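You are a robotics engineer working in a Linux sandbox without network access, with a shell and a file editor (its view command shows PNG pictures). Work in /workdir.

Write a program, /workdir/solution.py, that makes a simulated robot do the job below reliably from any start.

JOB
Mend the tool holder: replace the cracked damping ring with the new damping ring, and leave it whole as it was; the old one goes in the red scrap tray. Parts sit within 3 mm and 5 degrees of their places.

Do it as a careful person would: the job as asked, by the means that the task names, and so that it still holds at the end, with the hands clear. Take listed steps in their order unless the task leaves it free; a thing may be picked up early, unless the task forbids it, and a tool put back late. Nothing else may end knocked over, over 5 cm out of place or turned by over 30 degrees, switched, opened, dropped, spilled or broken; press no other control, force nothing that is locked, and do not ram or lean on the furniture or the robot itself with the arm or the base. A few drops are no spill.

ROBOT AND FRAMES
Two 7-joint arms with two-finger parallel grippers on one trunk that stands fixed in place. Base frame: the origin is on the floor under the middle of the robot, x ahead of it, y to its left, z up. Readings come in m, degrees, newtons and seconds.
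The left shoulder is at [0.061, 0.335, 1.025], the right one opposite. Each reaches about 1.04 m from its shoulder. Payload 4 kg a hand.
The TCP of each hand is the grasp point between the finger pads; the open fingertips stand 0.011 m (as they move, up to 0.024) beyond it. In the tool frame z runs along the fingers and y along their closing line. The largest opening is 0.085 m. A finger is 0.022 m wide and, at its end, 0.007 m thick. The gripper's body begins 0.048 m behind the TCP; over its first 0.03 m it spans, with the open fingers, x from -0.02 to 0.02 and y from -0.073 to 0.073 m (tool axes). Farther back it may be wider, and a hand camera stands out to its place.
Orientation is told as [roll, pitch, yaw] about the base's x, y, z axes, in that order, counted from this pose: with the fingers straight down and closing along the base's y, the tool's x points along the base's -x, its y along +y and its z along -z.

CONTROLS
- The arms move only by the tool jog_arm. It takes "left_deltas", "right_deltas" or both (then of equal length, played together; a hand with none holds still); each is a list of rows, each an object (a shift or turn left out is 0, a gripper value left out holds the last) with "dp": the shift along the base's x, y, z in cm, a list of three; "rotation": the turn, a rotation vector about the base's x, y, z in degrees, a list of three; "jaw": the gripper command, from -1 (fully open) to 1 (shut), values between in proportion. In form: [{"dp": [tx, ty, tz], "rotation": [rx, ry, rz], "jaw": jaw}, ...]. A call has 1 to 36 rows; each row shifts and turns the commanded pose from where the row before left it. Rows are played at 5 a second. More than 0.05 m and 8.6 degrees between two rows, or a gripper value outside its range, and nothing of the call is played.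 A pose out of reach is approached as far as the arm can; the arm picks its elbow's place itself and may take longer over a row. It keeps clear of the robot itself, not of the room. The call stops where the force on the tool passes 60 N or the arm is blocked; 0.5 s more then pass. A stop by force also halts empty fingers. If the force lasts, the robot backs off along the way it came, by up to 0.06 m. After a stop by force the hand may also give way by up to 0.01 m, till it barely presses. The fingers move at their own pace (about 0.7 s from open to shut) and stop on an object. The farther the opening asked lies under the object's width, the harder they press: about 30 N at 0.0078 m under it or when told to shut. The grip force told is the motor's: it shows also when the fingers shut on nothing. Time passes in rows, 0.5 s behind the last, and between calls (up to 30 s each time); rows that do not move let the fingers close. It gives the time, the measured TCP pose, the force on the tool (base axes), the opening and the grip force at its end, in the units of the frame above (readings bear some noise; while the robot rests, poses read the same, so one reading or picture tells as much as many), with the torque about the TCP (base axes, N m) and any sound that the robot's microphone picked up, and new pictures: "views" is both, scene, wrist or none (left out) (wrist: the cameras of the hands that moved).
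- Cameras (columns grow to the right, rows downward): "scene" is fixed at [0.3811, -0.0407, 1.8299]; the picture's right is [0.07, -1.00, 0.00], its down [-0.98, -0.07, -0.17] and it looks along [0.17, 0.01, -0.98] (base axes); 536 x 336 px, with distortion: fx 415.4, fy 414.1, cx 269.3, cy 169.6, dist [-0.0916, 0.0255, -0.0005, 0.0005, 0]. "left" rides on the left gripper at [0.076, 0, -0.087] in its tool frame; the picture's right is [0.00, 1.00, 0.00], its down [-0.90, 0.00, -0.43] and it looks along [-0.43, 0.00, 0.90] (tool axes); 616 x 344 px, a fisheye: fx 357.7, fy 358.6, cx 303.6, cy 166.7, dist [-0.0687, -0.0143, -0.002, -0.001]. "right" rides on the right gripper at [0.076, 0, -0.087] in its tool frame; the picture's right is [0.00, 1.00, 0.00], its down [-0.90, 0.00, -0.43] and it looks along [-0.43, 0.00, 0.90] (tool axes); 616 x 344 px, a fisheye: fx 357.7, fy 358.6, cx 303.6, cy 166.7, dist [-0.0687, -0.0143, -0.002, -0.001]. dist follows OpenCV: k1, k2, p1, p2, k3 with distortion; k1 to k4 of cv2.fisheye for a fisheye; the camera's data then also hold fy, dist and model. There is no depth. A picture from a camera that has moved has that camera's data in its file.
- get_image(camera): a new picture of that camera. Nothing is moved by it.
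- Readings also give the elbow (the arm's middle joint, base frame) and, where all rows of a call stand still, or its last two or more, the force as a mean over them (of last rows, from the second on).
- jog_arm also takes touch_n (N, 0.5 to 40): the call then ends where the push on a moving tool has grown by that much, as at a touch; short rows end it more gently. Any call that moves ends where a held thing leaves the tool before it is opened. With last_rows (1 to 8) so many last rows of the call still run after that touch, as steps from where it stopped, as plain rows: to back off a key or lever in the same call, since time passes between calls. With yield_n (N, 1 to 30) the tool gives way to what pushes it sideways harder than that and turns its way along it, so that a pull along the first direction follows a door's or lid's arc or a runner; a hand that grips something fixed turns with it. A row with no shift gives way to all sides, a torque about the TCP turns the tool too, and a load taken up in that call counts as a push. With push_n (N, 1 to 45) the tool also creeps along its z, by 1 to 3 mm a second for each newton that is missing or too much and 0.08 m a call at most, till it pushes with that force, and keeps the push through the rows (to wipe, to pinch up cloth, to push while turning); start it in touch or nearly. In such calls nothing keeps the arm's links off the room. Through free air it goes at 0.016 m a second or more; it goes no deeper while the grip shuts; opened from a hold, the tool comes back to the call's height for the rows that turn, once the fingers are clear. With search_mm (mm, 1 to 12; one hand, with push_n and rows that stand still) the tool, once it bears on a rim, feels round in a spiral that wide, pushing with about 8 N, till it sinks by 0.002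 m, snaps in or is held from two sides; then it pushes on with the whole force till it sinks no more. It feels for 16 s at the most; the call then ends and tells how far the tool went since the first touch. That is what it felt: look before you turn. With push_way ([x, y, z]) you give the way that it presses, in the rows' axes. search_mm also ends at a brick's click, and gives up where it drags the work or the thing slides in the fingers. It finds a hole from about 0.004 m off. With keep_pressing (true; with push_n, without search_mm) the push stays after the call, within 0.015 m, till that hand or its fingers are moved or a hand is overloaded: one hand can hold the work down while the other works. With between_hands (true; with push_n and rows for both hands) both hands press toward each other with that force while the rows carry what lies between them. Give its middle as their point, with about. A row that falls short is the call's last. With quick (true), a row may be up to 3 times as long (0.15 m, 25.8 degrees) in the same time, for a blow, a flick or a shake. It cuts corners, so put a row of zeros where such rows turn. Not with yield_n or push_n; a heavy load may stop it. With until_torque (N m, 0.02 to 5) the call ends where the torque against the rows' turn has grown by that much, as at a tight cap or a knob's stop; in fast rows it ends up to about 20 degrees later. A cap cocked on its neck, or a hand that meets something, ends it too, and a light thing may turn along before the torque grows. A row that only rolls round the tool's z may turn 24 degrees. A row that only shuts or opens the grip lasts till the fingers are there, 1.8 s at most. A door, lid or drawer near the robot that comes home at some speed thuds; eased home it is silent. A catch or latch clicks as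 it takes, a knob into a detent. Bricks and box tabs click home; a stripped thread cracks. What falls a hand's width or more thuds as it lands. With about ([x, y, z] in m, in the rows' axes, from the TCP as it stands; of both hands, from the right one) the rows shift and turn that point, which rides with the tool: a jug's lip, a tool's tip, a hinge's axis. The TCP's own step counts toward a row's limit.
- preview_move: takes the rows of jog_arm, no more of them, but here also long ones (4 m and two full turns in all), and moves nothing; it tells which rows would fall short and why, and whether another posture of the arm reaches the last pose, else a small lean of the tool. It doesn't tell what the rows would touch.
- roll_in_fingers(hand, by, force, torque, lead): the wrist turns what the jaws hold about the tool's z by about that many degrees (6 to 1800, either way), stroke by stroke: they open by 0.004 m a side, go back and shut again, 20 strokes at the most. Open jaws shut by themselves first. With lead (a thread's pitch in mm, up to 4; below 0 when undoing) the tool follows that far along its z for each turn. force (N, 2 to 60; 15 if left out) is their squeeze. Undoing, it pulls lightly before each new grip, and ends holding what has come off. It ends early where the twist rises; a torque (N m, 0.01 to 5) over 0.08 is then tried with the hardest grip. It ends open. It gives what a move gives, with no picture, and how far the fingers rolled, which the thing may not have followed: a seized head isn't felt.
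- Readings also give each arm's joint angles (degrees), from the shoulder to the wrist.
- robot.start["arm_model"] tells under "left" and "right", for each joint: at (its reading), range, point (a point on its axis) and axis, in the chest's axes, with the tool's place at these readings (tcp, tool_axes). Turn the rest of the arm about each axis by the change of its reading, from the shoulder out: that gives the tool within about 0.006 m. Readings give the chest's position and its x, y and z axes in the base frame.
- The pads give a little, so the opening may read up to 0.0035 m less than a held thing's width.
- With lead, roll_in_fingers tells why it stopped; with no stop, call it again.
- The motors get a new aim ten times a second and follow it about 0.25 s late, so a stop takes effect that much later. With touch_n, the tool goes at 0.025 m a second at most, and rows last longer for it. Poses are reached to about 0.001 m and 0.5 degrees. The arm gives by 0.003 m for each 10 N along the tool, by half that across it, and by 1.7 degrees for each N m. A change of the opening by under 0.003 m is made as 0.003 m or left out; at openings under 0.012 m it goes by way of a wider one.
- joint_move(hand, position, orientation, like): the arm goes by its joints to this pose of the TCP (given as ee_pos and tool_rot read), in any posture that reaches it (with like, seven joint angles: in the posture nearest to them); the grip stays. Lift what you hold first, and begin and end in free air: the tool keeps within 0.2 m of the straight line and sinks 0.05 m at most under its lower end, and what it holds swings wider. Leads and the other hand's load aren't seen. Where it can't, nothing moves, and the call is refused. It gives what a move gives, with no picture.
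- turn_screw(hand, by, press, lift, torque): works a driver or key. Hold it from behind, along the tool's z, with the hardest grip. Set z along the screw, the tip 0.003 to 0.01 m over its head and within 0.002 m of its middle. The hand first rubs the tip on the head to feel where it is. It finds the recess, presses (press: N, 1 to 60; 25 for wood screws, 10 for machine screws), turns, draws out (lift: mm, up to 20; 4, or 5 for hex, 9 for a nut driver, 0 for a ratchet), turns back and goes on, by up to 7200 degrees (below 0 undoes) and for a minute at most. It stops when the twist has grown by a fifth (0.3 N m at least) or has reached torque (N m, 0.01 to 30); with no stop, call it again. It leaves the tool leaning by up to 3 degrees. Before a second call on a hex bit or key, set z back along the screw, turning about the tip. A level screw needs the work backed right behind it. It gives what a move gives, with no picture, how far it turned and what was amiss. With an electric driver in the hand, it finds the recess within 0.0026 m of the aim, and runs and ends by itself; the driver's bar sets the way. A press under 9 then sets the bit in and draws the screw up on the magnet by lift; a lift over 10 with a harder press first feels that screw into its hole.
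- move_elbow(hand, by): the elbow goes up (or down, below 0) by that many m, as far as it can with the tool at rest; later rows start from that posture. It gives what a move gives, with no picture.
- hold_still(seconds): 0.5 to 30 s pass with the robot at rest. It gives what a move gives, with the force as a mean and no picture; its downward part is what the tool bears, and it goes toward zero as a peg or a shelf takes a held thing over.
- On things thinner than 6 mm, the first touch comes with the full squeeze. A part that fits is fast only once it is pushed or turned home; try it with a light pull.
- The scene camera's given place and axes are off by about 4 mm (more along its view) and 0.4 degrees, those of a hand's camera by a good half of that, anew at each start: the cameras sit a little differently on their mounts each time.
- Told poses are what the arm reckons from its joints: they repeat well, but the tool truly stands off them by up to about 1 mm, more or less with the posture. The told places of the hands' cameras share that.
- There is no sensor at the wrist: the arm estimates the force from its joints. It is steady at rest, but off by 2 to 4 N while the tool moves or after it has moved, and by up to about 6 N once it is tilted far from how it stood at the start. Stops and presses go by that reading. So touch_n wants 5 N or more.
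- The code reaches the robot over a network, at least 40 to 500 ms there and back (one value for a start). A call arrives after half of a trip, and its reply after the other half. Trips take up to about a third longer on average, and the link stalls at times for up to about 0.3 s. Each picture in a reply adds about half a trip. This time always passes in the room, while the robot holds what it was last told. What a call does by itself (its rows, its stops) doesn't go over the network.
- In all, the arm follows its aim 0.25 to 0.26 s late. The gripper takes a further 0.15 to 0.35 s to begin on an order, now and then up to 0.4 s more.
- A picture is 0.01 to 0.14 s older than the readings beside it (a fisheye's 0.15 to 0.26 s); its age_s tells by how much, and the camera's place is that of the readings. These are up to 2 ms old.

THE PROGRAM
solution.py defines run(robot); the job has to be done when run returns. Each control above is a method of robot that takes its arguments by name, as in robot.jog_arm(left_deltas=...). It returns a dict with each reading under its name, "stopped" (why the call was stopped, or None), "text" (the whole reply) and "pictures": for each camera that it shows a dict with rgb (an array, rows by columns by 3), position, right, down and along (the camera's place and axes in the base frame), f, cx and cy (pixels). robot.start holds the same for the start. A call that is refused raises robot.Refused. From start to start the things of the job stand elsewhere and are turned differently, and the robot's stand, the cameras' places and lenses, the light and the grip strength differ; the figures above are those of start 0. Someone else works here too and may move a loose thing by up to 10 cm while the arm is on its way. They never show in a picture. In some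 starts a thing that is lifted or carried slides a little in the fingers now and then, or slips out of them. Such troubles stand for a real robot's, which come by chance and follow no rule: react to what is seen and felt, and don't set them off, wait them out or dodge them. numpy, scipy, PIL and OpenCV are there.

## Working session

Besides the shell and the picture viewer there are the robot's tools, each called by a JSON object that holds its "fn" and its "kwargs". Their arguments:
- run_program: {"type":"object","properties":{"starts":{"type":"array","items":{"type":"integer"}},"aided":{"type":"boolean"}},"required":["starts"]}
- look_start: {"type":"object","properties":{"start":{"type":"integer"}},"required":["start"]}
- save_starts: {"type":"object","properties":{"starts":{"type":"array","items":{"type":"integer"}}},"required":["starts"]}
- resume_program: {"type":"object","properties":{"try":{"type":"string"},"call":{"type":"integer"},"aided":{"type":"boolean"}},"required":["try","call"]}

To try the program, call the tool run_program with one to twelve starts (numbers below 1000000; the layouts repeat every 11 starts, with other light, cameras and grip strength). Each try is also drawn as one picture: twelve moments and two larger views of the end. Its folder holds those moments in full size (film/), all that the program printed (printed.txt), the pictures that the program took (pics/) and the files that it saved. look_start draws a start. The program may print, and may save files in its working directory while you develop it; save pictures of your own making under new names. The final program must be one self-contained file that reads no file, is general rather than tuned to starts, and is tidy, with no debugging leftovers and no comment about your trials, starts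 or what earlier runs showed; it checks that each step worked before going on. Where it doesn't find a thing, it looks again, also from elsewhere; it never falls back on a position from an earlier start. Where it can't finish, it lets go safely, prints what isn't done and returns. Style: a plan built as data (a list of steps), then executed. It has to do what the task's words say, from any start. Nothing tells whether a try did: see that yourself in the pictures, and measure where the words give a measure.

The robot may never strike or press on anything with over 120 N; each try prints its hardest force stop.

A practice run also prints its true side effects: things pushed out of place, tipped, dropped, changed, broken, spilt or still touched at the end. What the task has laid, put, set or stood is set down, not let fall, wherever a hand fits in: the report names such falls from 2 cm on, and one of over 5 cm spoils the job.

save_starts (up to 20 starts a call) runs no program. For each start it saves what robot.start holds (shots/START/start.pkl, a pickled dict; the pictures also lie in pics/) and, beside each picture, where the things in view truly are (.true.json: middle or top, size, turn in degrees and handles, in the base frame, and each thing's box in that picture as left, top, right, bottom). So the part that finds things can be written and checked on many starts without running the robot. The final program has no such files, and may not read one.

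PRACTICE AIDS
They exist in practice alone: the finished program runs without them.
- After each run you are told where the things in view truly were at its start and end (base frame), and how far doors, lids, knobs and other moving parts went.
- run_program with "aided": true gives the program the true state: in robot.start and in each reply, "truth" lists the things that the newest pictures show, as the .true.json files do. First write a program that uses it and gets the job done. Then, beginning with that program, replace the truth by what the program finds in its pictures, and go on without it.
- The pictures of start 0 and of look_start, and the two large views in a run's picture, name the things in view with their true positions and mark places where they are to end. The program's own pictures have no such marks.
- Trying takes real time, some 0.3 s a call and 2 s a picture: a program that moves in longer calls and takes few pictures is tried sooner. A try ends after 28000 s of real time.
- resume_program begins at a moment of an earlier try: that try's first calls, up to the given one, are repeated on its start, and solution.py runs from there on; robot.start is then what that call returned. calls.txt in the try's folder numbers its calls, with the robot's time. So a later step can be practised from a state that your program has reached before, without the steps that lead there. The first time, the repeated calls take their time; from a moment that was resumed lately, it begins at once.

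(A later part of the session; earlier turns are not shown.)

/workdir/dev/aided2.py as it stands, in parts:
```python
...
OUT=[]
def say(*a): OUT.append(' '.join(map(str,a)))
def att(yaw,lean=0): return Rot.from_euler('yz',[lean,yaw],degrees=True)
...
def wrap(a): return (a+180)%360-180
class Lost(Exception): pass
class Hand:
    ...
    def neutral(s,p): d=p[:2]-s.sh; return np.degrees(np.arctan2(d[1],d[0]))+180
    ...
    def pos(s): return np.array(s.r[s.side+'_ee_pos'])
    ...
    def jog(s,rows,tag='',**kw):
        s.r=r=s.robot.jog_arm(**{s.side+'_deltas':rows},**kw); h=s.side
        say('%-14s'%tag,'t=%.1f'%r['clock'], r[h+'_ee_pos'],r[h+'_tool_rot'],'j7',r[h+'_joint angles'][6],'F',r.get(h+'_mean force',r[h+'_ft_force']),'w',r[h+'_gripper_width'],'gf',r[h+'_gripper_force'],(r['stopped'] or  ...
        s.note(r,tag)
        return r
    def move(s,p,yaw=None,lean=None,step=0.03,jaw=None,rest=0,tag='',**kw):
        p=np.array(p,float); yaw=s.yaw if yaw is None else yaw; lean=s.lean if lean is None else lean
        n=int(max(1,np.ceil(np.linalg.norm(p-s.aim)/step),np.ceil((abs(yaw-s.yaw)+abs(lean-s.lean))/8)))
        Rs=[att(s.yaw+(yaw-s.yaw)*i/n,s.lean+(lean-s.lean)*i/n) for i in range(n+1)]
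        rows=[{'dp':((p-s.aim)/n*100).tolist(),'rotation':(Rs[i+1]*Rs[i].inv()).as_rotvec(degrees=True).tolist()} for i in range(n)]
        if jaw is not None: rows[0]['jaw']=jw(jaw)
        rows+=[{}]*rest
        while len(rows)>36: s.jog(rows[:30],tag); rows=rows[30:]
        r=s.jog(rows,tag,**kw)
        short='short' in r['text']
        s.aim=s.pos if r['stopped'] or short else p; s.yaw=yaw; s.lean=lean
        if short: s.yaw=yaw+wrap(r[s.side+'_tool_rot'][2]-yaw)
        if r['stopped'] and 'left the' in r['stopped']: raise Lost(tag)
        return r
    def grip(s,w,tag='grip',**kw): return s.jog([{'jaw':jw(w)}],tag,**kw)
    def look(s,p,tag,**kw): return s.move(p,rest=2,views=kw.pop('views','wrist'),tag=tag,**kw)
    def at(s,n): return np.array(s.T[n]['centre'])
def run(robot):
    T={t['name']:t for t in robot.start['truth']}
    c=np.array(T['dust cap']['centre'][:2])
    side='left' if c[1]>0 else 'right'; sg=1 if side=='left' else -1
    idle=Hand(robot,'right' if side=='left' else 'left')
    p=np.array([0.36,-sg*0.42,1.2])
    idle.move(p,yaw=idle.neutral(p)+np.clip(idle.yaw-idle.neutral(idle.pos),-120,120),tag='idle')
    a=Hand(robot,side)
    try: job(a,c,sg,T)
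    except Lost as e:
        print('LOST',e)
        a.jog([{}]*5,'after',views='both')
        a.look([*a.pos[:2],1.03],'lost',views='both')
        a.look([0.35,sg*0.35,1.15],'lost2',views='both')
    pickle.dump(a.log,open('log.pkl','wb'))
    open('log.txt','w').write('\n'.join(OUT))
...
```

{"fn": "run_program", "kwargs": {"starts": [1,2,3,4,5,6,7,8,9,10], "aided": true}}

```text
start 1: the program ran to its end; ended at 149 s after 74 calls; force stops 0; side effects: none; picture: runs/007_start1/film.png
truly, at the start (base frame, m): new damping ring middle [0.607, 0.001, 0.857], turned -71.0 degrees; locking sleeve middle [0.52, -0.01, 0.936], turned -90.0 degrees; dust cap middle [0.52, -0.01, 0.964], turned -90.0 degrees; cracked damping ring middle [0.52, -0.01, 0.912], turned -90.0 degrees; scrap tray top [0.46, 0.125, 0.854], turned -90.0 degrees; red scrap tray middle [0.46, 0.125, 0.861], turned -90.0 degrees; face gear middle [0.555, -0.26, 0.857], turned -90.0 degrees; scorched armature middle [0.47, -0.45, 0.871], turned -90.0 degrees
truly, at the end (base frame, m): new damping ring middle [0.52, -0.01, 0.912], turned -44.0 degrees; locking sleeve middle [0.521, -0.01, 0.936], turned -89.0 degrees; dust cap middle [0.52, -0.01, 0.965], turned -92.0 degrees; cracked damping ring middle [0.461, 0.124, 0.861], turned -89.0 degrees; scrap tray top [0.46, 0.125, 0.854], turned -90.0 degrees; scorched armature middle [0.47, -0.45, 0.871], turned -90.0 degrees; grease brush middle [0.395, -0.47, 0.858], turned -90.0 degrees; new armature middle [0.545, -0.45, 0.871], turned -90.0 degrees; face gear middle [0.555, -0.26, 0.857], turned -90.0 degrees; ball bearing started in its seat middle [0.675, -0.3, 0.872], slid to 0.0 (shut 0.0, open 0.006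); motor end shield middle [0.675, -0.3, 0.86], turned -90.0 degrees; fuse test key middle [0.671, -0.506, 0.88], slid to -0.0 (shut 0.0, open 0.002)
truly, parts that move: ball bearing started in its seat slides from 0 (shut) to 6 (open) mm: 0 at the start, 0 to 0 on the way, 0 at the end; press ram slides from 0 (shut) to 32 (open) mm: 0 at the start, 0 to 0 on the way, 0 at the end; press lever turns from 0 (shut) to 140 (open) degrees: -0 at the start, -0 to -0 on the way, -0 at the end; fuse test key slides from 0 (shut) to 2 (open) mm: -0 at the start, -0 to -0 on the way, -0 at the end; armature tester switch turns from -9 (shut) to 9 (open) degrees: -9 at the start, -9 to -9 on the way, -9 at the end

start 2: the program ran to its end; ended at 153 s after 69 calls; force stops 0; side effects: none; picture: runs/007_start2/film.png
truly, at the start (base frame, m): new damping ring middle [0.545, -0.438, 0.857], turned -149.0 degrees; locking sleeve middle [0.431, -0.445, 0.936], turned -135.0 degrees; dust cap middle [0.431, -0.445, 0.964], turned -135.0 degrees; cracked damping ring middle [0.431, -0.445, 0.912], turned -135.0 degrees; scrap tray top [0.484, -0.307, 0.854], turned -135.0 degrees; face gear middle [0.279, -0.647, 0.857], turned -135.0 degrees; press ram middle [0.509, -0.82, 1.042], slid to 0.0 (shut 0.0, open 0.032); red scrap tray middle [0.484, -0.307, 0.861], turned -135.0 degrees; ball bearing started in its seat middle [0.336, -0.76, 0.872], slid to 0.0 (shut 0.0, open 0.006); motor end shield middle [0.336, -0.76, 0.86], turned -135.0 degrees; press lever middle [0.522, -0.903, 1.176], turned to -0.0 degrees (shut 0.0, open 140.0)
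truly, at the end (base frame, m): new damping ring middle [0.431, -0.445, 0.912], turned -149.0 degrees; locking sleeve middle [0.431, -0.445, 0.936], turned -135.0 degrees; dust cap middle [0.425, -0.551, 0.86], turned -115.0 degrees; cracked damping ring middle [0.485, -0.307, 0.861], turned -136.0 degrees; scrap tray top [0.484, -0.307, 0.854], turned -135.0 degrees; red scrap tray middle [0.484, -0.307, 0.861], turned -135.0 degrees; face gear middle [0.279, -0.647, 0.857], turned -135.0 degrees
truly, parts that move: press ram slides from 0 (shut) to 32 (open) mm: 0 at the start, 0 to 0 on the way, 0 at the end; ball bearing started in its seat slides from 0 (shut) to 6 (open) mm: 0 at the start, 0 to 0 on the way, 0 at the end; press lever turns from 0 (shut) to 140 (open) degrees: -0 at the start, -0 to -0 on the way, -0 at the end; fuse test key slides from 0 (shut) to 2 (open) mm: -0 at the start, -0 to -0 on the way, -0 at the end
LOST

start 3: the program ran to its end; ended at 162 s after 74 calls; force stops 0; side effects: none; picture: runs/007_start3/film.png
truly, at the start (base frame, m): new damping ring middle [0.562, 0.015, 0.857], turned 50.0 degrees; locking sleeve middle [0.62, 0.14, 0.936], turned -90.0 degrees; dust cap middle [0.62, 0.14, 0.964], turned -90.0 degrees; scrap tray top [0.56, 0.275, 0.854], turned -90.0 degrees; red scrap tray middle [0.56, 0.275, 0.861], turned -90.0 degrees; face gear middle [0.655, -0.11, 0.857], turned -90.0 degrees; grease brush middle [0.495, -0.32, 0.858], turned -90.0 degrees; scorched armature middle [0.57, -0.3, 0.871], turned -90.0 degrees; new armature middle [0.645, -0.3, 0.871], turned -90.0 degrees
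truly, at the end (base frame, m): new damping ring middle [0.562, 0.015, 0.857], turned 50.0 degrees; locking sleeve middle [0.62, 0.14, 0.923], turned -91.0 degrees; dust cap middle [0.62, 0.14, 0.964], turned -93.0 degrees; cracked damping ring middle [0.56, 0.275, 0.861], turned -90.0 degrees; scrap tray top [0.56, 0.275, 0.854], turned -90.0 degrees; red scrap tray middle [0.56, 0.275, 0.861], turned -90.0 degrees; grease brush middle [0.495, -0.32, 0.858], turned -90.0 degrees; scorched armature middle [0.57, -0.3, 0.871], turned -90.0 degrees
truly, parts that move: ball bearing started in its seat slides from 0 (shut) to 6 (open) mm: 0 at the start, 0 to 0 on the way, 0 at the end; press ram slides from 0 (shut) to 32 (open) mm: 0 at the start, 0 to 0 on the way, 0 at the end; crank gear in the case turns from 0 (shut) to 360 (open) degrees: -0 at the start, -0 to -0 on the way, -0 at the end

start 4: the program ran to its end; ended at 162 s after 74 calls; force stops 0; side effects: none; picture: runs/007_start4/film.png
truly, at the start (base frame, m): new damping ring middle [0.492, -0.173, 0.857], turned -20.0 degrees; locking sleeve middle [0.57, -0.06, 0.936], turned -90.0 degrees; dust cap middle [0.57, -0.06, 0.964], turned -90.0 degrees; cracked damping ring middle [0.57, -0.06, 0.912], turned -90.0 degrees; scrap tray top [0.51, 0.075, 0.854], turned -90.0 degrees; red scrap tray middle [0.51, 0.075, 0.861], turned -90.0 degrees; face gear middle [0.605, -0.31, 0.857], turned -90.0 degrees
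truly, at the end (base frame, m): new damping ring middle [0.57, -0.06, 0.912], turned 102.0 degrees; locking sleeve middle [0.57, -0.06, 0.936], turned -90.0 degrees; dust cap middle [0.57, -0.06, 0.965], turned -90.0 degrees; cracked damping ring middle [0.509, 0.075, 0.861], turned -91.0 degrees; scrap tray top [0.51, 0.075, 0.854], turned -90.0 degrees; grease brush middle [0.445, -0.52, 0.858], turned -90.0 degrees; scorched armature middle [0.52, -0.5, 0.871], turned -90.0 degrees; face gear middle [0.605, -0.31, 0.857], turned -90.0 degrees; new armature middle [0.595, -0.5, 0.871], turned -90.0 degrees
truly, parts that move: ball bearing started in its seat slides from 0 (shut) to 6 (open) mm: 0 at the start, 0 to 0 on the way, 0 at the end; press ram slides from 0 (shut) to 32 (open) mm: 0 at the start, 0 to 0 on the way, 0 at the end; fuse test key slides from 0 (shut) to 2 (open) mm: -0 at the start, -0 to -0 on the way, -0 at the end; armature tester switch turns from -9 (shut) to 9 (open) degrees: -9 at the start, -9 to -9 on the way, -9 at the end

start 5: the program ran to its end; ended at 25 s after 15 calls; force stops 0; side effects: none; picture: runs/007_start5/film.png
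truly, at the start (base frame, m): new damping ring middle [0.555, -0.215, 0.857], turned -128.0 degrees; locking sleeve middle [0.62, -0.06, 0.936], turned -90.0 degrees; dust cap middle [0.62, -0.06, 0.964], turned -90.0 degrees; scrap tray top [0.56, 0.075, 0.854], turned -90.0 degrees; red scrap tray middle [0.56, 0.075, 0.861], turned -90.0 degrees; face gear middle [0.655, -0.31, 0.857], turned -90.0 degrees; grease brush middle [0.495, -0.52, 0.858], turned -90.0 degrees; scorched armature middle [0.57, -0.5, 0.871], turned -90.0 degrees; new armature middle [0.645, -0.5, 0.871], turned -90.0 degrees
truly, at the end (base frame, m): new damping ring middle [0.555, -0.215, 0.857], turned -128.0 degrees; locking sleeve middle [0.62, -0.06, 0.936], turned -90.0 degrees; dust cap middle [0.62, -0.06, 0.964], turned -90.0 degrees; cracked damping ring middle [0.62, -0.06, 0.912], turned -90.0 degrees; scrap tray top [0.56, 0.075, 0.854], turned -90.0 degrees; grease brush middle [0.495, -0.52, 0.858], turned -90.0 degrees; scorched armature middle [0.57, -0.5, 0.871], turned -90.0 degrees; face gear middle [0.655, -0.31, 0.857], turned -90.0 degrees; new armature middle [0.645, -0.5, 0.871], turned -90.0 degrees
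truly, parts that move: ball bearing started in its seat slides from 0 (shut) to 6 (open) mm: 0 at the start, 0 to 0 on the way, 0 at the end; press ram slides from 0 (shut) to 32 (open) mm: 0 at the start, 0 to 0 on the way, 0 at the end; fuse test key slides from 0 (shut) to 2 (open) mm: -0 at the start, -0 to -0 on the way, -0 at the end; armature tester switch turns from -9 (shut) to 9 (open) degrees: -9 at the start, -9 to -9 on the way, -9 at the end
LOST empty

start 6: the program crashed; ended at 28 s after 10 calls; force stops 0; side effects: holder cap is still touched; picture: runs/007_start6/film.png
truly, at the start (base frame, m): new damping ring middle [0.658, 0.04, 0.857], turned 140.0 degrees; locking sleeve middle [0.67, 0.14, 0.936], turned -90.0 degrees; dust cap middle [0.67, 0.14, 0.964], turned -90.0 degrees; cracked damping ring middle [0.67, 0.14, 0.912], turned -90.0 degrees; scrap tray top [0.61, 0.275, 0.854], turned -90.0 degrees; red scrap tray middle [0.61, 0.275, 0.861], turned -90.0 degrees; grease brush middle [0.545, -0.32, 0.858], turned -90.0 degrees; scorched armature middle [0.62, -0.3, 0.871], turned -90.0 degrees; face gear middle [0.705, -0.11, 0.857], turned -90.0 degrees
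truly, at the end (base frame, m): new damping ring middle [0.658, 0.04, 0.857], turned 140.0 degrees; locking sleeve middle [0.67, 0.14, 0.936], turned -90.0 degrees; dust cap middle [0.67, 0.142, 0.988], turned -90.0 degrees; cracked damping ring middle [0.67, 0.14, 0.912], turned -90.0 degrees; scrap tray top [0.61, 0.275, 0.854], turned -90.0 degrees; red scrap tray middle [0.61, 0.275, 0.861], turned -90.0 degrees; face gear middle [0.705, -0.11, 0.857], turned -90.0 degrees; ball bearing started in its seat middle [0.825, -0.15, 0.872], slid to 0.0 (shut 0.0, open 0.006); motor end shield middle [0.825, -0.15, 0.86], turned -90.0 degrees; press ram middle [0.99, -0.07, 1.042], slid to 0.0 (shut 0.0, open 0.032); grease brush middle [0.545, -0.32, 0.858], turned -90.0 degrees; scorched armature middle [0.62, -0.3, 0.871], turned -90.0 degrees
truly, parts that move: ball bearing started in its seat slides from 0 (shut) to 6 (open) mm: 0 at the start, 0 to 0 on the way, 0 at the end; press ram slides from 0 (shut) to 32 (open) mm: 0 at the start, 0 to 0 on the way, 0 at the end
Traceback (most recent call last):
  File "solution.py", line 60, in run
    try: job(a,c,sg,T)
         ~~~^^^^^^^^^^
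  File "solution.py", line 90, in job
    else: p=parks[n]=spot([a.at('new damping ring')[:2]]+list(parks.values())); zz=0.85
                     ~~~~^^^^^^^^^^^^^^^^^^^^^^^^^^^^^^^^^^^^^^^^^^^^^^^^^^^^^
  File "solution.py", line 81, in spot
    return min(ok,key=lambda p:np.linalg.norm(p-c))
ValueError: min() iterable argument is empty

start 7: the program ran to its end; ended at 96 s after 48 calls; force stops 0; side effects: none; picture: runs/007_start7/film.png
truly, at the start (base frame, m): new damping ring middle [0.589, -0.018, 0.857], turned 131.0 degrees; locking sleeve middle [0.62, 0.09, 0.936], turned -90.0 degrees; dust cap middle [0.62, 0.09, 0.964], turned -90.0 degrees; cracked damping ring middle [0.62, 0.09, 0.912], turned -90.0 degrees; scrap tray top [0.56, 0.225, 0.854], turned -90.0 degrees; face gear middle [0.655, -0.16, 0.857], turned -90.0 degrees; scorched armature middle [0.57, -0.35, 0.871], turned -90.0 degrees; grease brush middle [0.495, -0.37, 0.858], turned -90.0 degrees; new armature middle [0.645, -0.35, 0.871], turned -90.0 degrees; ball bearing started in its seat middle [0.775, -0.2, 0.872], slid to 0.0 (shut 0.0, open 0.006); motor end shield middle [0.775, -0.2, 0.86], turned -90.0 degrees; red scrap tray middle [0.56, 0.225, 0.861], turned -90.0 degrees
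truly, at the end (base frame, m): new damping ring middle [0.589, -0.017, 0.857], turned 130.0 degrees; locking sleeve middle [0.681, 0.26, 0.868], turned -90.0 degrees; dust cap middle [0.69, 0.17, 0.86], turned -90.0 degrees; cracked damping ring middle [0.561, 0.226, 0.861], turned -90.0 degrees; scrap tray top [0.56, 0.225, 0.854], turned -90.0 degrees; grease brush middle [0.495, -0.37, 0.858], turned -90.0 degrees; red scrap tray middle [0.56, 0.225, 0.861], turned -90.0 degrees; scorched armature middle [0.57, -0.35, 0.871], turned -90.0 degrees; new armature middle [0.645, -0.35, 0.871], turned -90.0 degrees
truly, parts that move: ball bearing started in its seat slides from 0 (shut) to 6 (open) mm: 0 at the start, 0 to 0 on the way, 0 at the end; press ram slides from 0 (shut) to 32 (open) mm: 0 at the start, 0 to 0 on the way, 0 at the end; crank gear in the case turns from 0 (shut) to 360 (open) degrees: -0 at the start, -0 to -0 on the way, -0 at the end
LOST empty

start 8: the program ran to its end; ended at 146 s after 74 calls; force stops 0; side effects: none; picture: runs/007_start8/film.png
truly, at the start (base frame, m): new damping ring middle [0.434, -0.528, 0.857], turned -119.0 degrees; locking sleeve middle [0.537, -0.481, 0.936], turned -135.0 degrees; dust cap middle [0.537, -0.481, 0.964], turned -135.0 degrees; cracked damping ring middle [0.537, -0.481, 0.912], turned -135.0 degrees; scrap tray top [0.59, -0.343, 0.854], turned -135.0 degrees; red scrap tray middle [0.59, -0.343, 0.861], turned -135.0 degrees; face gear middle [0.385, -0.682, 0.857], turned -135.0 degrees
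truly, at the end (base frame, m): new damping ring middle [0.538, -0.481, 0.912], turned 1.0 degrees; locking sleeve middle [0.537, -0.481, 0.936], turned -135.0 degrees; dust cap middle [0.537, -0.481, 0.965], turned -134.0 degrees; cracked damping ring middle [0.59, -0.343, 0.861], turned -135.0 degrees; scrap tray top [0.59, -0.343, 0.854], turned -135.0 degrees; red scrap tray middle [0.59, -0.343, 0.861], turned -135.0 degrees; face gear middle [0.385, -0.682, 0.857], turned -135.0 degrees
truly, parts that move: ball bearing started in its seat slides from 0 (shut) to 6 (open) mm: 0 at the start, 0 to 0 on the way, 0 at the end; press ram slides from 0 (shut) to 32 (open) mm: 0 at the start, 0 to 0 on the way, 0 at the end; fuse test key slides from 0 (shut) to 2 (open) mm: -0 at the start, -0 to -0 on the way, -0 at the end; armature tester switch turns from -9 (shut) to 9 (open) degrees: -9 at the start, -9 to -9 on the way, -9 at the end

start 9: the program ran to its end; ended at 27 s after 15 calls; force stops 0; side effects: none; picture: runs/007_start9/film.png
truly, at the start (base frame, m): new damping ring middle [0.611, -0.006, 0.857], turned -88.0 degrees; locking sleeve middle [0.62, 0.09, 0.936], turned -90.0 degrees; dust cap middle [0.62, 0.09, 0.964], turned -90.0 degrees; cracked damping ring middle [0.62, 0.09, 0.912], turned -90.0 degrees; scrap tray top [0.56, 0.225, 0.854], turned -90.0 degrees; red scrap tray middle [0.56, 0.225, 0.861], turned -90.0 degrees; face gear middle [0.655, -0.16, 0.857], turned -90.0 degrees; scorched armature middle [0.57, -0.35, 0.871], turned -90.0 degrees; grease brush middle [0.495, -0.37, 0.858], turned -90.0 degrees; new armature middle [0.645, -0.35, 0.871], turned -90.0 degrees; ball bearing started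 in its seat middle [0.775, -0.2, 0.872], slid to 0.0 (shut 0.0, open 0.006); motor end shield middle [0.775, -0.2, 0.86], turned -90.0 degrees
truly, at the end (base frame, m): new damping ring middle [0.611, -0.006, 0.857], turned -88.0 degrees; locking sleeve middle [0.62, 0.09, 0.936], turned -90.0 degrees; dust cap middle [0.62, 0.09, 0.964], turned -90.0 degrees; cracked damping ring middle [0.62, 0.09, 0.912], turned -90.0 degrees; scrap tray top [0.56, 0.225, 0.854], turned -90.0 degrees; grease brush middle [0.495, -0.37, 0.858], turned -90.0 degrees; red scrap tray middle [0.56, 0.225, 0.861], turned -90.0 degrees; scorched armature middle [0.57, -0.35, 0.871], turned -90.0 degrees; new armature middle [0.645, -0.35, 0.871], turned -90.0 degrees
truly, parts that move: ball bearing started in its seat slides from 0 (shut) to 6 (open) mm: 0 at the start, 0 to 0 on the way, 0 at the end
LOST empty

start 10: the program ran to its end; ended at 138 s after 74 calls; force stops 0; side effects: none; picture: runs/007_start10/film.png
truly, at the start (base frame, m): new damping ring middle [0.485, -0.112, 0.857], turned -103.0 degrees; locking sleeve middle [0.62, 0.04, 0.936], turned -90.0 degrees; dust cap middle [0.62, 0.04, 0.964], turned -90.0 degrees; cracked damping ring middle [0.62, 0.04, 0.912], turned -90.0 degrees; scrap tray top [0.56, 0.175, 0.854], turned -90.0 degrees; red scrap tray middle [0.56, 0.175, 0.861], turned -90.0 degrees
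truly, at the end (base frame, m): new damping ring middle [0.62, 0.04, 0.912], turned -105.0 degrees; locking sleeve middle [0.62, 0.039, 0.936], turned -87.0 degrees; dust cap middle [0.62, 0.04, 0.965], turned -91.0 degrees; cracked damping ring middle [0.561, 0.175, 0.861], turned -87.0 degrees; scrap tray top [0.56, 0.175, 0.854], turned -90.0 degrees; grease brush middle [0.495, -0.42, 0.858], turned -90.0 degrees; scorched armature middle [0.57, -0.4, 0.871], turned -90.0 degrees; red scrap tray middle [0.56, 0.175, 0.861], turned -90.0 degrees; new armature middle [0.645, -0.4, 0.871], turned -90.0 degrees
truly, parts that move: ball bearing started in its seat slides from 0 (shut) to 6 (open) mm: 0 at the start, 0 to 0 on the way, 0 at the end; press ram slides from 0 (shut) to 32 (open) mm: 0 at the start, 0 to 0 on the way, 0 at the end; crank gear in the case turns from 0 (shut) to 360 (open) degrees: -0 at the start, -0 to -0 on the way, -0 at the end; fuse test key slides from 0 (shut) to 2 (open) mm: -0 at the start, -0 to -0 on the way, -0 at the end
```

```bash
cd /workdir; echo ---5; cut -c1-260 runs/007_start5/log.txt | head -9; echo ---9; cut -c1-260 runs/007_start9/log.txt | head -7; echo ---2; tail -14 runs/007_start2/log.txt | cut -c1-170; echo ---3;  grep -A16 'find new' runs/007_start3/log.txt | cut -c1-200 | head -12; echo ---7; grep -A9 'find new' runs/007_start7/log.txt | cut -c1-260; echo ---4; tail -12 runs/007_start4/log.txt | cut -c1-170
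```

```text
---5
idle           t=3.1 [0.36, 0.4201, 1.2] [0.1, 0.1, 75.9] j7 121.1 F [-0.6, -1.0, -1.8] w 0.0852 gf 0.1   
far            t=5.8 [0.5366, -0.1015, 1.08] [0.0, 0.1, -63.8] j7 67.8 F [1.77, -0.25, 1.2] w 0.0852 gf 0.0   
cal            t=7.2 [0.5623, -0.0913, 1.0565] [0.4, 0.3, -64.2] j7 57.4 F [0.1, -0.4, 1.7] w 0.0852 gf 0.0   ['right hand out of reach, approached as far as the arm can: row 2 (row 2: joint 1 at its end (1 is at the shoulder); short by 0.013 m and 1.0 degrees
cal            t=8.2 [0.5668, -0.0906, 1.0538] [0.6, 0.5, -76.2] j7 46.6 F [0.9, -0.8, 1.5] w 0.0852 gf 0.0   ['right hand out of reach, approached as far as the arm can: row 2 (row 2: joint 1 at its end (1 is at the shoulder); short by 0.003 m and 3.0 degrees
cal            t=9.1 [0.5715, -0.0902, 1.0514] [0.9, 0.8, -80.6] j7 41.7 F [1.2, -0.4, 1.2] w 0.0852 gf 0.2   ['right hand out of reach, approached as far as the arm can: row 1 (row 1: joint 1 at its end (1 is at the shoulder); short by 0.005 m and 3.0 degrees
see dust c     t=10.4 [0.5743, -0.0895, 1.0486] [0.9, 0.8, -84.7] j7 38.5 F [1.8, -2.1, 0.7] w 0.0704 gf 0.0   ['right hand out of reach, approached as far as the arm can: row 1 (row 1: joint 1 at its end (1 is at the shoulder); short by 0.004 m and 3.0 degree
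               t=11.3 [0.5794, -0.089, 1.0436] [1.2, 1.2, -85.1] j7 38.4 F [0.4, 0.4, 2.6] w 0.0704 gf 0.2   ['right hand out of reach, approached as far as the arm can: row 1 (row 1: joint 1 at its end (1 is at the shoulder); short by 0.008 m and 1.0 degrees)
grip           t=12.5 [0.5795, -0.0892, 1.0436] [1.2, 1.2, -85.1] j7 38.4 F [0.65, 0.31, 2.62] w 0.0364 gf 0.0   
pull           t=13.5 [0.5831, -0.0884, 1.0415] [1.2, 1.2, -85.7] j7 38.4 F [0.6, -0.8, 2.4] w 0.0364 gf 0.1   ['right hand out of reach, approached as far as the arm can: row 2 (row 2: joint 1 at its end (1 is at the shoulder); short by 0.005 m and 0.0 degree
---9
idle           t=2.9 [0.3597, -0.4205, 1.2003] [0.4, 0.3, -75.7] j7 121.7 F [-0.7, 1.0, 1.1] w 0.0853 gf 0.1   
far            t=5.7 [0.5361, 0.1265, 1.08] [-0.1, -0.3, 66.5] j7 73.0 F [0.02, 1.1, 0.61] w 0.0853 gf 0.1   
cal            t=7.6 [0.5953, 0.102, 1.0244] [0.0, 0.2, 66.8] j7 59.2 F [1.1, 0.7, 0.8] w 0.0853 gf 0.1   ['left hand out of reach, approached as far as the arm can: row 4 (row 4: joint 1 at its end (1 is at the shoulder); short by 0.012 m and 0.0 degrees)']
cal            t=9.1 [0.6003, 0.1028, 1.0219] [-0.2, 0.3, 90.6] j7 38.5 F [-0.9, 0.2, -0.1] w 0.0853 gf 0.1   ['left hand out of reach, approached as far as the arm can: row 4 (row 4: joint 1 at its end (1 is at the shoulder); short by 0.003 m and 7.0 degrees)
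cal            t=10.2 [0.6047, 0.1024, 1.018] [-0.3, 0.5, 101.9] j7 27.1 F [0.4, 0.9, -0.4] w 0.0853 gf 0.1   ['left hand out of reach, approached as far as the arm can: row 2 (row 2: joint 1 at its end (1 is at the shoulder); short by 0.003 m and 3.0 degrees)
see dust c     t=11.8 [0.6073, 0.1024, 1.0163] [-0.4, 1.2, 110.2] j7 18.4 F [0.0, -0.2, 0.2] w 0.0703 gf 0.0   ['left hand out of reach, approached as far as the arm can: row 2 (row 2: joint 1 at its end (1 is at the shoulder); short by 0.005 m and 7.0 degrees
               t=12.9 [0.6121, 0.0996, 1.0041] [-0.4, 1.2, 110.7] j7 18.2 F [0.2, 0.7, -0.6] w 0.0703 gf 0.0   ['left hand out of reach, approached as far as the arm can: row 2 (row 2: joint 1 at its end (1 is at the shoulder); short by 0.014 m and 1.0 degrees
---2
       locking sleeve [0.431, -0.445, 0.936] yaw -135.0 tilt 0 rel [  1.  -0. -18.]
grip           t=131.2 [0.4302, -0.4446, 0.9538] [0.1, 0.0, 163.4] j7 4.7 F [-1.72, 0.53, 2.97] w 0.0707 gf 0.0   
fitted lockin  t=133.3 [0.4302, -0.445, 1.0006] [0.1, 0.0, 163.4] j7 3.9 F [-1.08, 0.03, -1.56] w 0.0707 gf 0.1   
               t=135.0 [0.4248, -0.5514, 1.0005] [0.0, -0.1, 163.4] j7 20.0 F [-0.7, 2.4, 0.0] w 0.0707 gf 0.0   
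find dust c    t=136.8 [0.4247, -0.5512, 0.9203] [0.1, 0.0, 163.4] j7 21.5 F [0.59, 0.09, 0.04] w 0.0707 gf 0.1   
at dust c      t=139.4 [0.4249, -0.5511, 0.8759] [0.1, 0.0, 163.4] j7 22.7 F [0.89, 0.3, 0.51] w 0.0707 gf 0.1   
grip           t=141.1 [0.4248, -0.5511, 0.8766] [0.1, 0.0, 163.4] j7 22.7 F [1.03, 0.11, 1.13] w 0.0403 gf 4.9   
lifted dust c  t=143.3 [0.4248, -0.5506, 0.906] [0.1, 0.0, 163.4] j7 21.7 F [0.23, -0.33, -2.08] w 0.04 gf 4.8   
       dust cap [0.425, -0.551, 0.889] yaw -135.0 tilt 0 rel [  0.  -0. -17.]
               t=145.6 [0.4244, -0.5507, 1.0045] [0.1, 0.1, 163.4] j7 19.6 F [-0.9, 1.6, -1.5] w 0.0387 gf 0.0 stopped in row 5 (right hand): the held thing left the tool
       dust cap [0.425, -0.551, 0.86] yaw -115.0 tilt 0 rel [   1.   -0. -144.]
after          t=147.4 [0.4244, -0.5507, 1.0045] [0.1, 0.0, 163.4] j7 19.6 F [-0.91, 1.6, -1.49] w 0.0387 gf 0.1   
lost           t=149.1 [0.4246, -0.5508, 1.0301] [0.1, 0.0, 163.4] j7 19.3 F [-0.49, 0.06, -0.38] w 0.0387 gf 0.0   
lost2          t=152.5 [0.3495, -0.3501, 1.1496] [0.1, 0.0, 163.5] j7 -12.6 F [0.01, -0.38, -0.15] w 0.0387 gf 0.1   
---3
find new da    t=88.3 [0.5631, 0.0711, 0.9942] [0.5, 0.2, 161.4] j7 -41.3 F [-0.1, 1.4, -1.4] w 0.0707 gf 0.1   ['left hand out of reach, approached as far as the arm can: row 1 (row 1: joint 1 at its
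at new da      t=90.0 [0.562, 0.0645, 0.9756] [0.4, 0.7, 161.4] j7 -44.9 F [-0.1, -1.6, -1.9] w 0.0707 gf 0.1   ['left hand out of reach, approached as far as the arm can: row 3 (row 3: joint 1 at its
grip           t=91.8 [0.5621, 0.0645, 0.9759] [0.5, 0.7, 161.4] j7 -44.9 F [-0.02, -1.6, -1.97] w 0.0435 gf 0.0   
lifted new da  t=93.2 [0.5618, 0.0607, 0.9675] [0.9, 0.8, 161.4] j7 -46.3 F [2.3, -0.1, -0.9] w 0.0435 gf 0.1   ['left hand out of reach, approached as far as the arm can: row 2 (row 2: joint 1 at its
               t=94.4 [0.5625, 0.0604, 0.9686] [1.0, 0.9, 162.0] j7 -47.0 F [2.9, -1.1, -3.7] w 0.0435 gf 0.1   ['left hand out of reach, approached as far as the arm can: row 1 (row 1: joint 1 at its
above new da   t=97.1 [0.6211, 0.1411, 0.9712] [1.0, 1.0, 160.7] j7 -32.9 F [1.15, -1.21, 2.45] w 0.0479 gf 1.3   
               t=102.0 [0.624, 0.144, 0.9699] [9.9, -0.7, 157.1] j7 -23.9 F [2.4, -2.7, 2.4] w 0.0452 gf 4.5 stopped in row 19 (left hand): the arm was blocked (hand on something   
fit            t=103.5 [0.6239, 0.144, 0.9701] [9.8, -0.3, 157.0] j7 -24.0 F [4.1, -0.4, -0.3] w 0.0452 gf 5.6 stopped in row 3 (left hand): the force on the tool changed by as much  
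grip           t=105.1 [0.6236, 0.1455, 0.9694] [9.6, -0.9, 157.1] j7 -23.9 F [3.75, 0.54, -1.7] w 0.0704 gf 0.1   
fitted new da  t=106.9 [0.619, 0.1413, 0.9994] [9.6, -0.9, 157.1] j7 -23.4 F [1.24, 0.71, -2.12] w 0.0704 gf 0.0   
               t=109.0 [0.6792, 0.3016, 0.9991] [9.9, -0.9, 157.0] j7 0.8 F [0.1, 0.3, -2.6] w 0.0704 gf 0.0   
find lockin    t=110.8 [0.679, 0.3011, 0.9343] [9.6, -0.9, 157.1] j7 -3.9 F [1.58, 0.65, -1.03] w 0.07 gf 0.0   
---7
find new da    t=79.3 [0.5884, -0.0178, 0.9132] [0.0, 0.1, 156.3] j7 11.7 F [-0.2, 3.36, -0.16] w 0.0715 gf 0.1   
at new da      t=81.5 [0.5882, -0.0177, 0.8727] [0.0, 0.1, 156.3] j7 13.1 F [0.01, 0.93, -1.17] w 0.0715 gf 0.0   
grip           t=82.8 [0.5879, -0.018, 0.8737] [0.1, 0.1, 156.3] j7 13.1 F [-0.36, 0.81, -0.7] w 0.0455 gf 1.6   
lifted new da  t=84.7 [0.5886, -0.0171, 0.9033] [0.0, 0.1, 156.3] j7 11.8 F [-2.11, 1.64, -0.69] w 0.044 gf 0.0   
               t=86.4 [0.5889, -0.0172, 1.0013] [0.0, 0.1, 156.3] j7 6.6 F [-1.4, 1.3, -1.8] w 0.044 gf 0.0   
above new da   t=88.2 [0.6194, 0.0903, 1.0015] [0.1, 0.1, 156.3] j7 19.9 F [-0.85, 2.25, 0.34] w 0.044 gf 0.1   
after          t=90.0 [0.6194, 0.0902, 1.0014] [0.0, 0.1, 156.3] j7 19.9 F [-1.09, 1.79, 0.86] w 0.044 gf 0.0   
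lost           t=91.3 [0.6189, 0.091, 1.0301] [0.0, 0.1, 156.3] j7 18.3 F [-1.71, 1.69, 1.33] w 0.044 gf 0.2   
lost2          t=95.3 [0.3502, 0.3513, 1.1505] [0.0, 0.1, 156.3] j7 13.5 F [-1.48, 0.7, 0.09] w 0.044 gf 0.1   
---4
       dust cap [0.64, -0.14, 0.987] yaw -90.0 tilt 0 rel [  0.   0. -16.]
above dust c   t=146.0 [0.5703, -0.0602, 1.0037] [0.0, 0.0, -151.5] j7 10.3 F [0.62, 1.17, -0.44] w 0.042 gf 6.2   
       dust cap [0.57, -0.06, 0.988] yaw -90.0 tilt 0 rel [ -0.   0. -16.]
               t=147.7 [0.5703, -0.0603, 0.9972] [-0.1, -0.1, -151.5] j7 10.5 F [1.0, 2.4, -0.5] w 0.042 gf 6.6   
       dust cap [0.57, -0.06, 0.981] yaw -90.0 tilt 0 rel [ -0.   0. -16.]
fit            t=150.1 [0.5708, -0.0601, 0.9807] [-0.1, 0.0, -151.5] j7 10.7 F [0.5, -0.8, -0.7] w 0.042 gf 5.9 stopped in row 7 (right hand): the force on the tool chang
       dust cap [0.57, -0.06, 0.966] yaw -90.0 tilt 0 rel [ -1.   0. -15.]
push           t=152.6 [0.5714, -0.0602, 0.9754] [0.0, 0.3, -151.5] j7 10.8 F [0.75, 1.4, 13.38] w 0.042 gf 18.5   
grip           t=154.7 [0.5713, -0.0602, 0.9755] [0.0, 0.3, -151.5] j7 10.7 F [2.04, 1.57, 0.46] w 0.07 gf 0.0   
fitted dust c  t=156.3 [0.5686, -0.06, 0.9889] [0.0, 0.0, -151.5] j7 10.3 F [-0.19, 0.81, 0.35] w 0.07 gf 0.0   
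               t=157.7 [0.5687, -0.0604, 1.0179] [0.0, 0.1, -151.5] j7 9.6 F [0.6, 2.6, -1.6] w 0.07 gf 0.1   
end            t=161.5 [0.3497, -0.3502, 1.1381] [0.0, 0.0, -151.5] j7 29.7 F [1.74, 1.1, 0.41] w 0.07 gf 0.1   
```

```bash
cd /workdir; python3 - <<'EOF'
src=open('dev/aided2.py').read()
head=src[:src.index('def run(robot):')]
head=head.replace("raise Lost(tag)","say('LEFT')")
body='''
def posture(h,p):
    az=wrap(h.neutral(p)-180); sg=-1 if h.side=='left' else 1
    h.r=h.robot.joint_move(hand=h.side,position=list(map(float,p)),orientation=[0,0,float(wrap(az+180))],like=[sg*az,20,0,75,0,85,0])
    h.aim=h.pos; h.yaw=az+180
    say('posture',h.r['clock'],h.pos,h.r[h.side+'_tool_rot'],h.r[h.side+'_joint angles'],h.r['stopped'])
def run(robot):
    T={t['name']:t for t in robot.start['truth']}
    c=np.array(T['dust cap']['centre'][:2])
    side='left' if c[1]>0 else 'right'; sg=1 if side=='left' else -1
    idle=Hand(robot,'right' if side=='left' else 'left')
    posture(idle,np.array([0.36,-sg*0.45,1.2]))
    a=Hand(robot,side)
    try: job(a,c,sg,T)
    except Lost as e:
        print('GAVE UP',e)
        a.look([*a.pos[:2],1.02],'lost',views='both')
    finally:
        pickle.dump(a.log,open('log.pkl','wb'))
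        open('log.txt','w').write('\\n'.join(OUT))
P={'dust cap':(0.016,0.037,0.010,0.964),'locking sleeve':(0.0175,0.044,0.0175,0.9355),'cracked damping ring':(0.015,0.042,0.0065,0.9115),'new damping ring':(0.0165,0.042,0.0065,0.9115)}
def job(a,c,sg,T):
    sh=a.sh
    Y=a.neutral(c)
    posture(a,np.array([*(c+(sh-c)/np.linalg.norm(sh-c)*0.08),1.12]))
    a.look(a.aim,'far',views='both')
    for y in (90,-90,0): a.look([*c,1.0],'cal',yaw=Y+y)
    by=np.radians(T['red scrap tray']['yaw']+90); ex=np.array([np.cos(by),np.sin(by)]); ey=np.array([-ex[1],ex[0]])
    cands=[c+ex*i+ey*j for i in np.arange(-0.11,0.16,0.01) for j in np.arange(-0.15,0.3,0.01)]
    def spot(avoid):
        tray=a.at('red scrap tray')[:2]
        ok=[p for p in cands if np.linalg.norm(p-c)>0.10 and all(np.linalg.norm(p-q)>0.075 for q in avoid) and (abs((p-tray)@ex)>0.105 or abs((p-tray)@ey)>0.095) and np.linalg.norm(p-sh)<0.672]
        return min(ok,key=lambda p:np.linalg.norm(p-c))
    def yaw_at(p):
        d=c-p
        if np.linalg.norm(d)>0.01 and (np.linalg.norm(p-att(Y).apply([0.08,0,0])[:2]-c)<0.085 or np.linalg.norm(d)<0.10): return Y+np.clip(wrap(np.degrees(np.arctan2(d[1],d[0]))-Y),-120,120)
        return Y
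    def check(n,tag):
        rel=a.at(n)-a.pos
        if np.linalg.norm(rel[:2])>0.012 or rel[2]<-0.034 or a.r[a.side+'_gripper_force']<0.4:
            a.jog([{}]*8,'after',views='both')
            t=a.T[n]; print('LOST',n,tag,'t',a.r['clock'],'tcp',a.pos,'now',t['centre'],t['tilt'],t['yaw']); raise Lost(n)
        if abs(rel[2]+P[n][0])>0.0025 or a.T[n]['tilt']>2 or np.linalg.norm(rel[:2])>0.0025: print('slid',n,tag,np.round(rel*1000),a.T[n]['tilt'],a.T[n]['yaw'])
    def pick(n):
        off,w,half,zs=P[n]
        for k in range(3):
            p=a.at(n)
            a.move([*a.aim[:2],1.0],jaw=0.07)
            a.move([*p[:2],1.0],yaw=yaw_at(p[:2]))
            a.look([*p[:2],min(1.0,p[2]+half+0.05) if p[2]<0.89 else 1.0],'find '+n[:6],views='wrist')
            if np.linalg.norm(a.at(n)-p)<0.003: break
            print('MOVED',n,p,a.at(n),a.r['clock'])
        if a.T[n]['tilt']>10 and a.T[n]['tilt']<170: raise RuntimeError('tilted')
        a.move([*p[:2],p[2]+off],step=0.01,rest=1)
        a.grip(w,views='wrist')
        a.move([*p[:2],p[2]+off+0.012],step=0.004,tag='pull')
        a.look([*p[:2],0.976+off+half],'held '+n[:6],step=0.015); check(n,'held')
    def down(n,p,zz):
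        off,w,half,zs=P[n]
        a.look([*p,a.aim[2]],'over '+n[:6],yaw=yaw_at(p)); check(n,'over')
        a.look([*p,zz+half+off+0.015],'low '+n[:6]); check(n,'low')
        off=a.pos[2]-a.at(n)[2]
        a.move([*p,zz+half+off+0.0005],step=0.004,touch_n=6,tag='set')
        a.grip(0.068)
        a.look([*p,a.aim[2]+0.03],'parked '+n[:6])
    def fit(n):
        off,w,half,zs=P[n]
        a.look([*c,a.aim[2]],'above '+n[:6],yaw=Y); check(n,'above')
        q=c-(a.at(n)[:2]-a.pos[:2]); off=a.pos[2]-a.at(n)[2]
        a.move([*q,0.971+off+half],step=0.005,rest=1)
        a.move([*q,zs+off+(0.002 if n=='dust cap' else 0)],step=0.004,touch_n=8,tag='fit',views='wrist')
        a.grip(0.07)
        a.look([*c,1.0],'fitted '+n[:6],step=0.015)
    def press(tag):
        a.move([*c,1.006],jaw=0.07); a.grip(0.02); a.move([*c,1.0])
        a.jog([{}]*10,tag,push_n=20); a.aim=a.pos
        a.jog([{}]*3,tag,push_n=20); a.aim=a.pos
        print(tag,a.pos,a.r[a.side+'_ft_force'],[o.split()[-1] for o in OUT[-4:] if 'snap' in o])
        a.move([*c,1.02]); a.aim=a.pos; a.move([*c,1.01],jaw=0.07,rest=2)
    def retry(n,f):
        for k in range(4):
            try: pick(n); return f()
            except Lost: pass
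        raise Lost(n)
    press('press0')
    parks=[]
    for n in ('dust cap','locking sleeve'):
        p=spot([a.at('new damping ring')[:2]]+parks); parks.append(p)
        retry(n,lambda:down(n,p,0.85))
    retry('cracked damping ring',lambda:down('cracked damping ring',a.at('red scrap tray')[:2],0.854))
    for n in ('new damping ring','locking sleeve','dust cap'): retry(n,lambda:fit(n))
    press('press1')
    a.look([*c,1.0],'last')
    a.move([*c,1.02])
    a.look([0.35,sg*0.35,1.15],'end',views='both')
'''
open('dev/aided3.py','w').write(head+body)
EOF
cp dev/aided3.py solution.py
```

```text
(no output)
```

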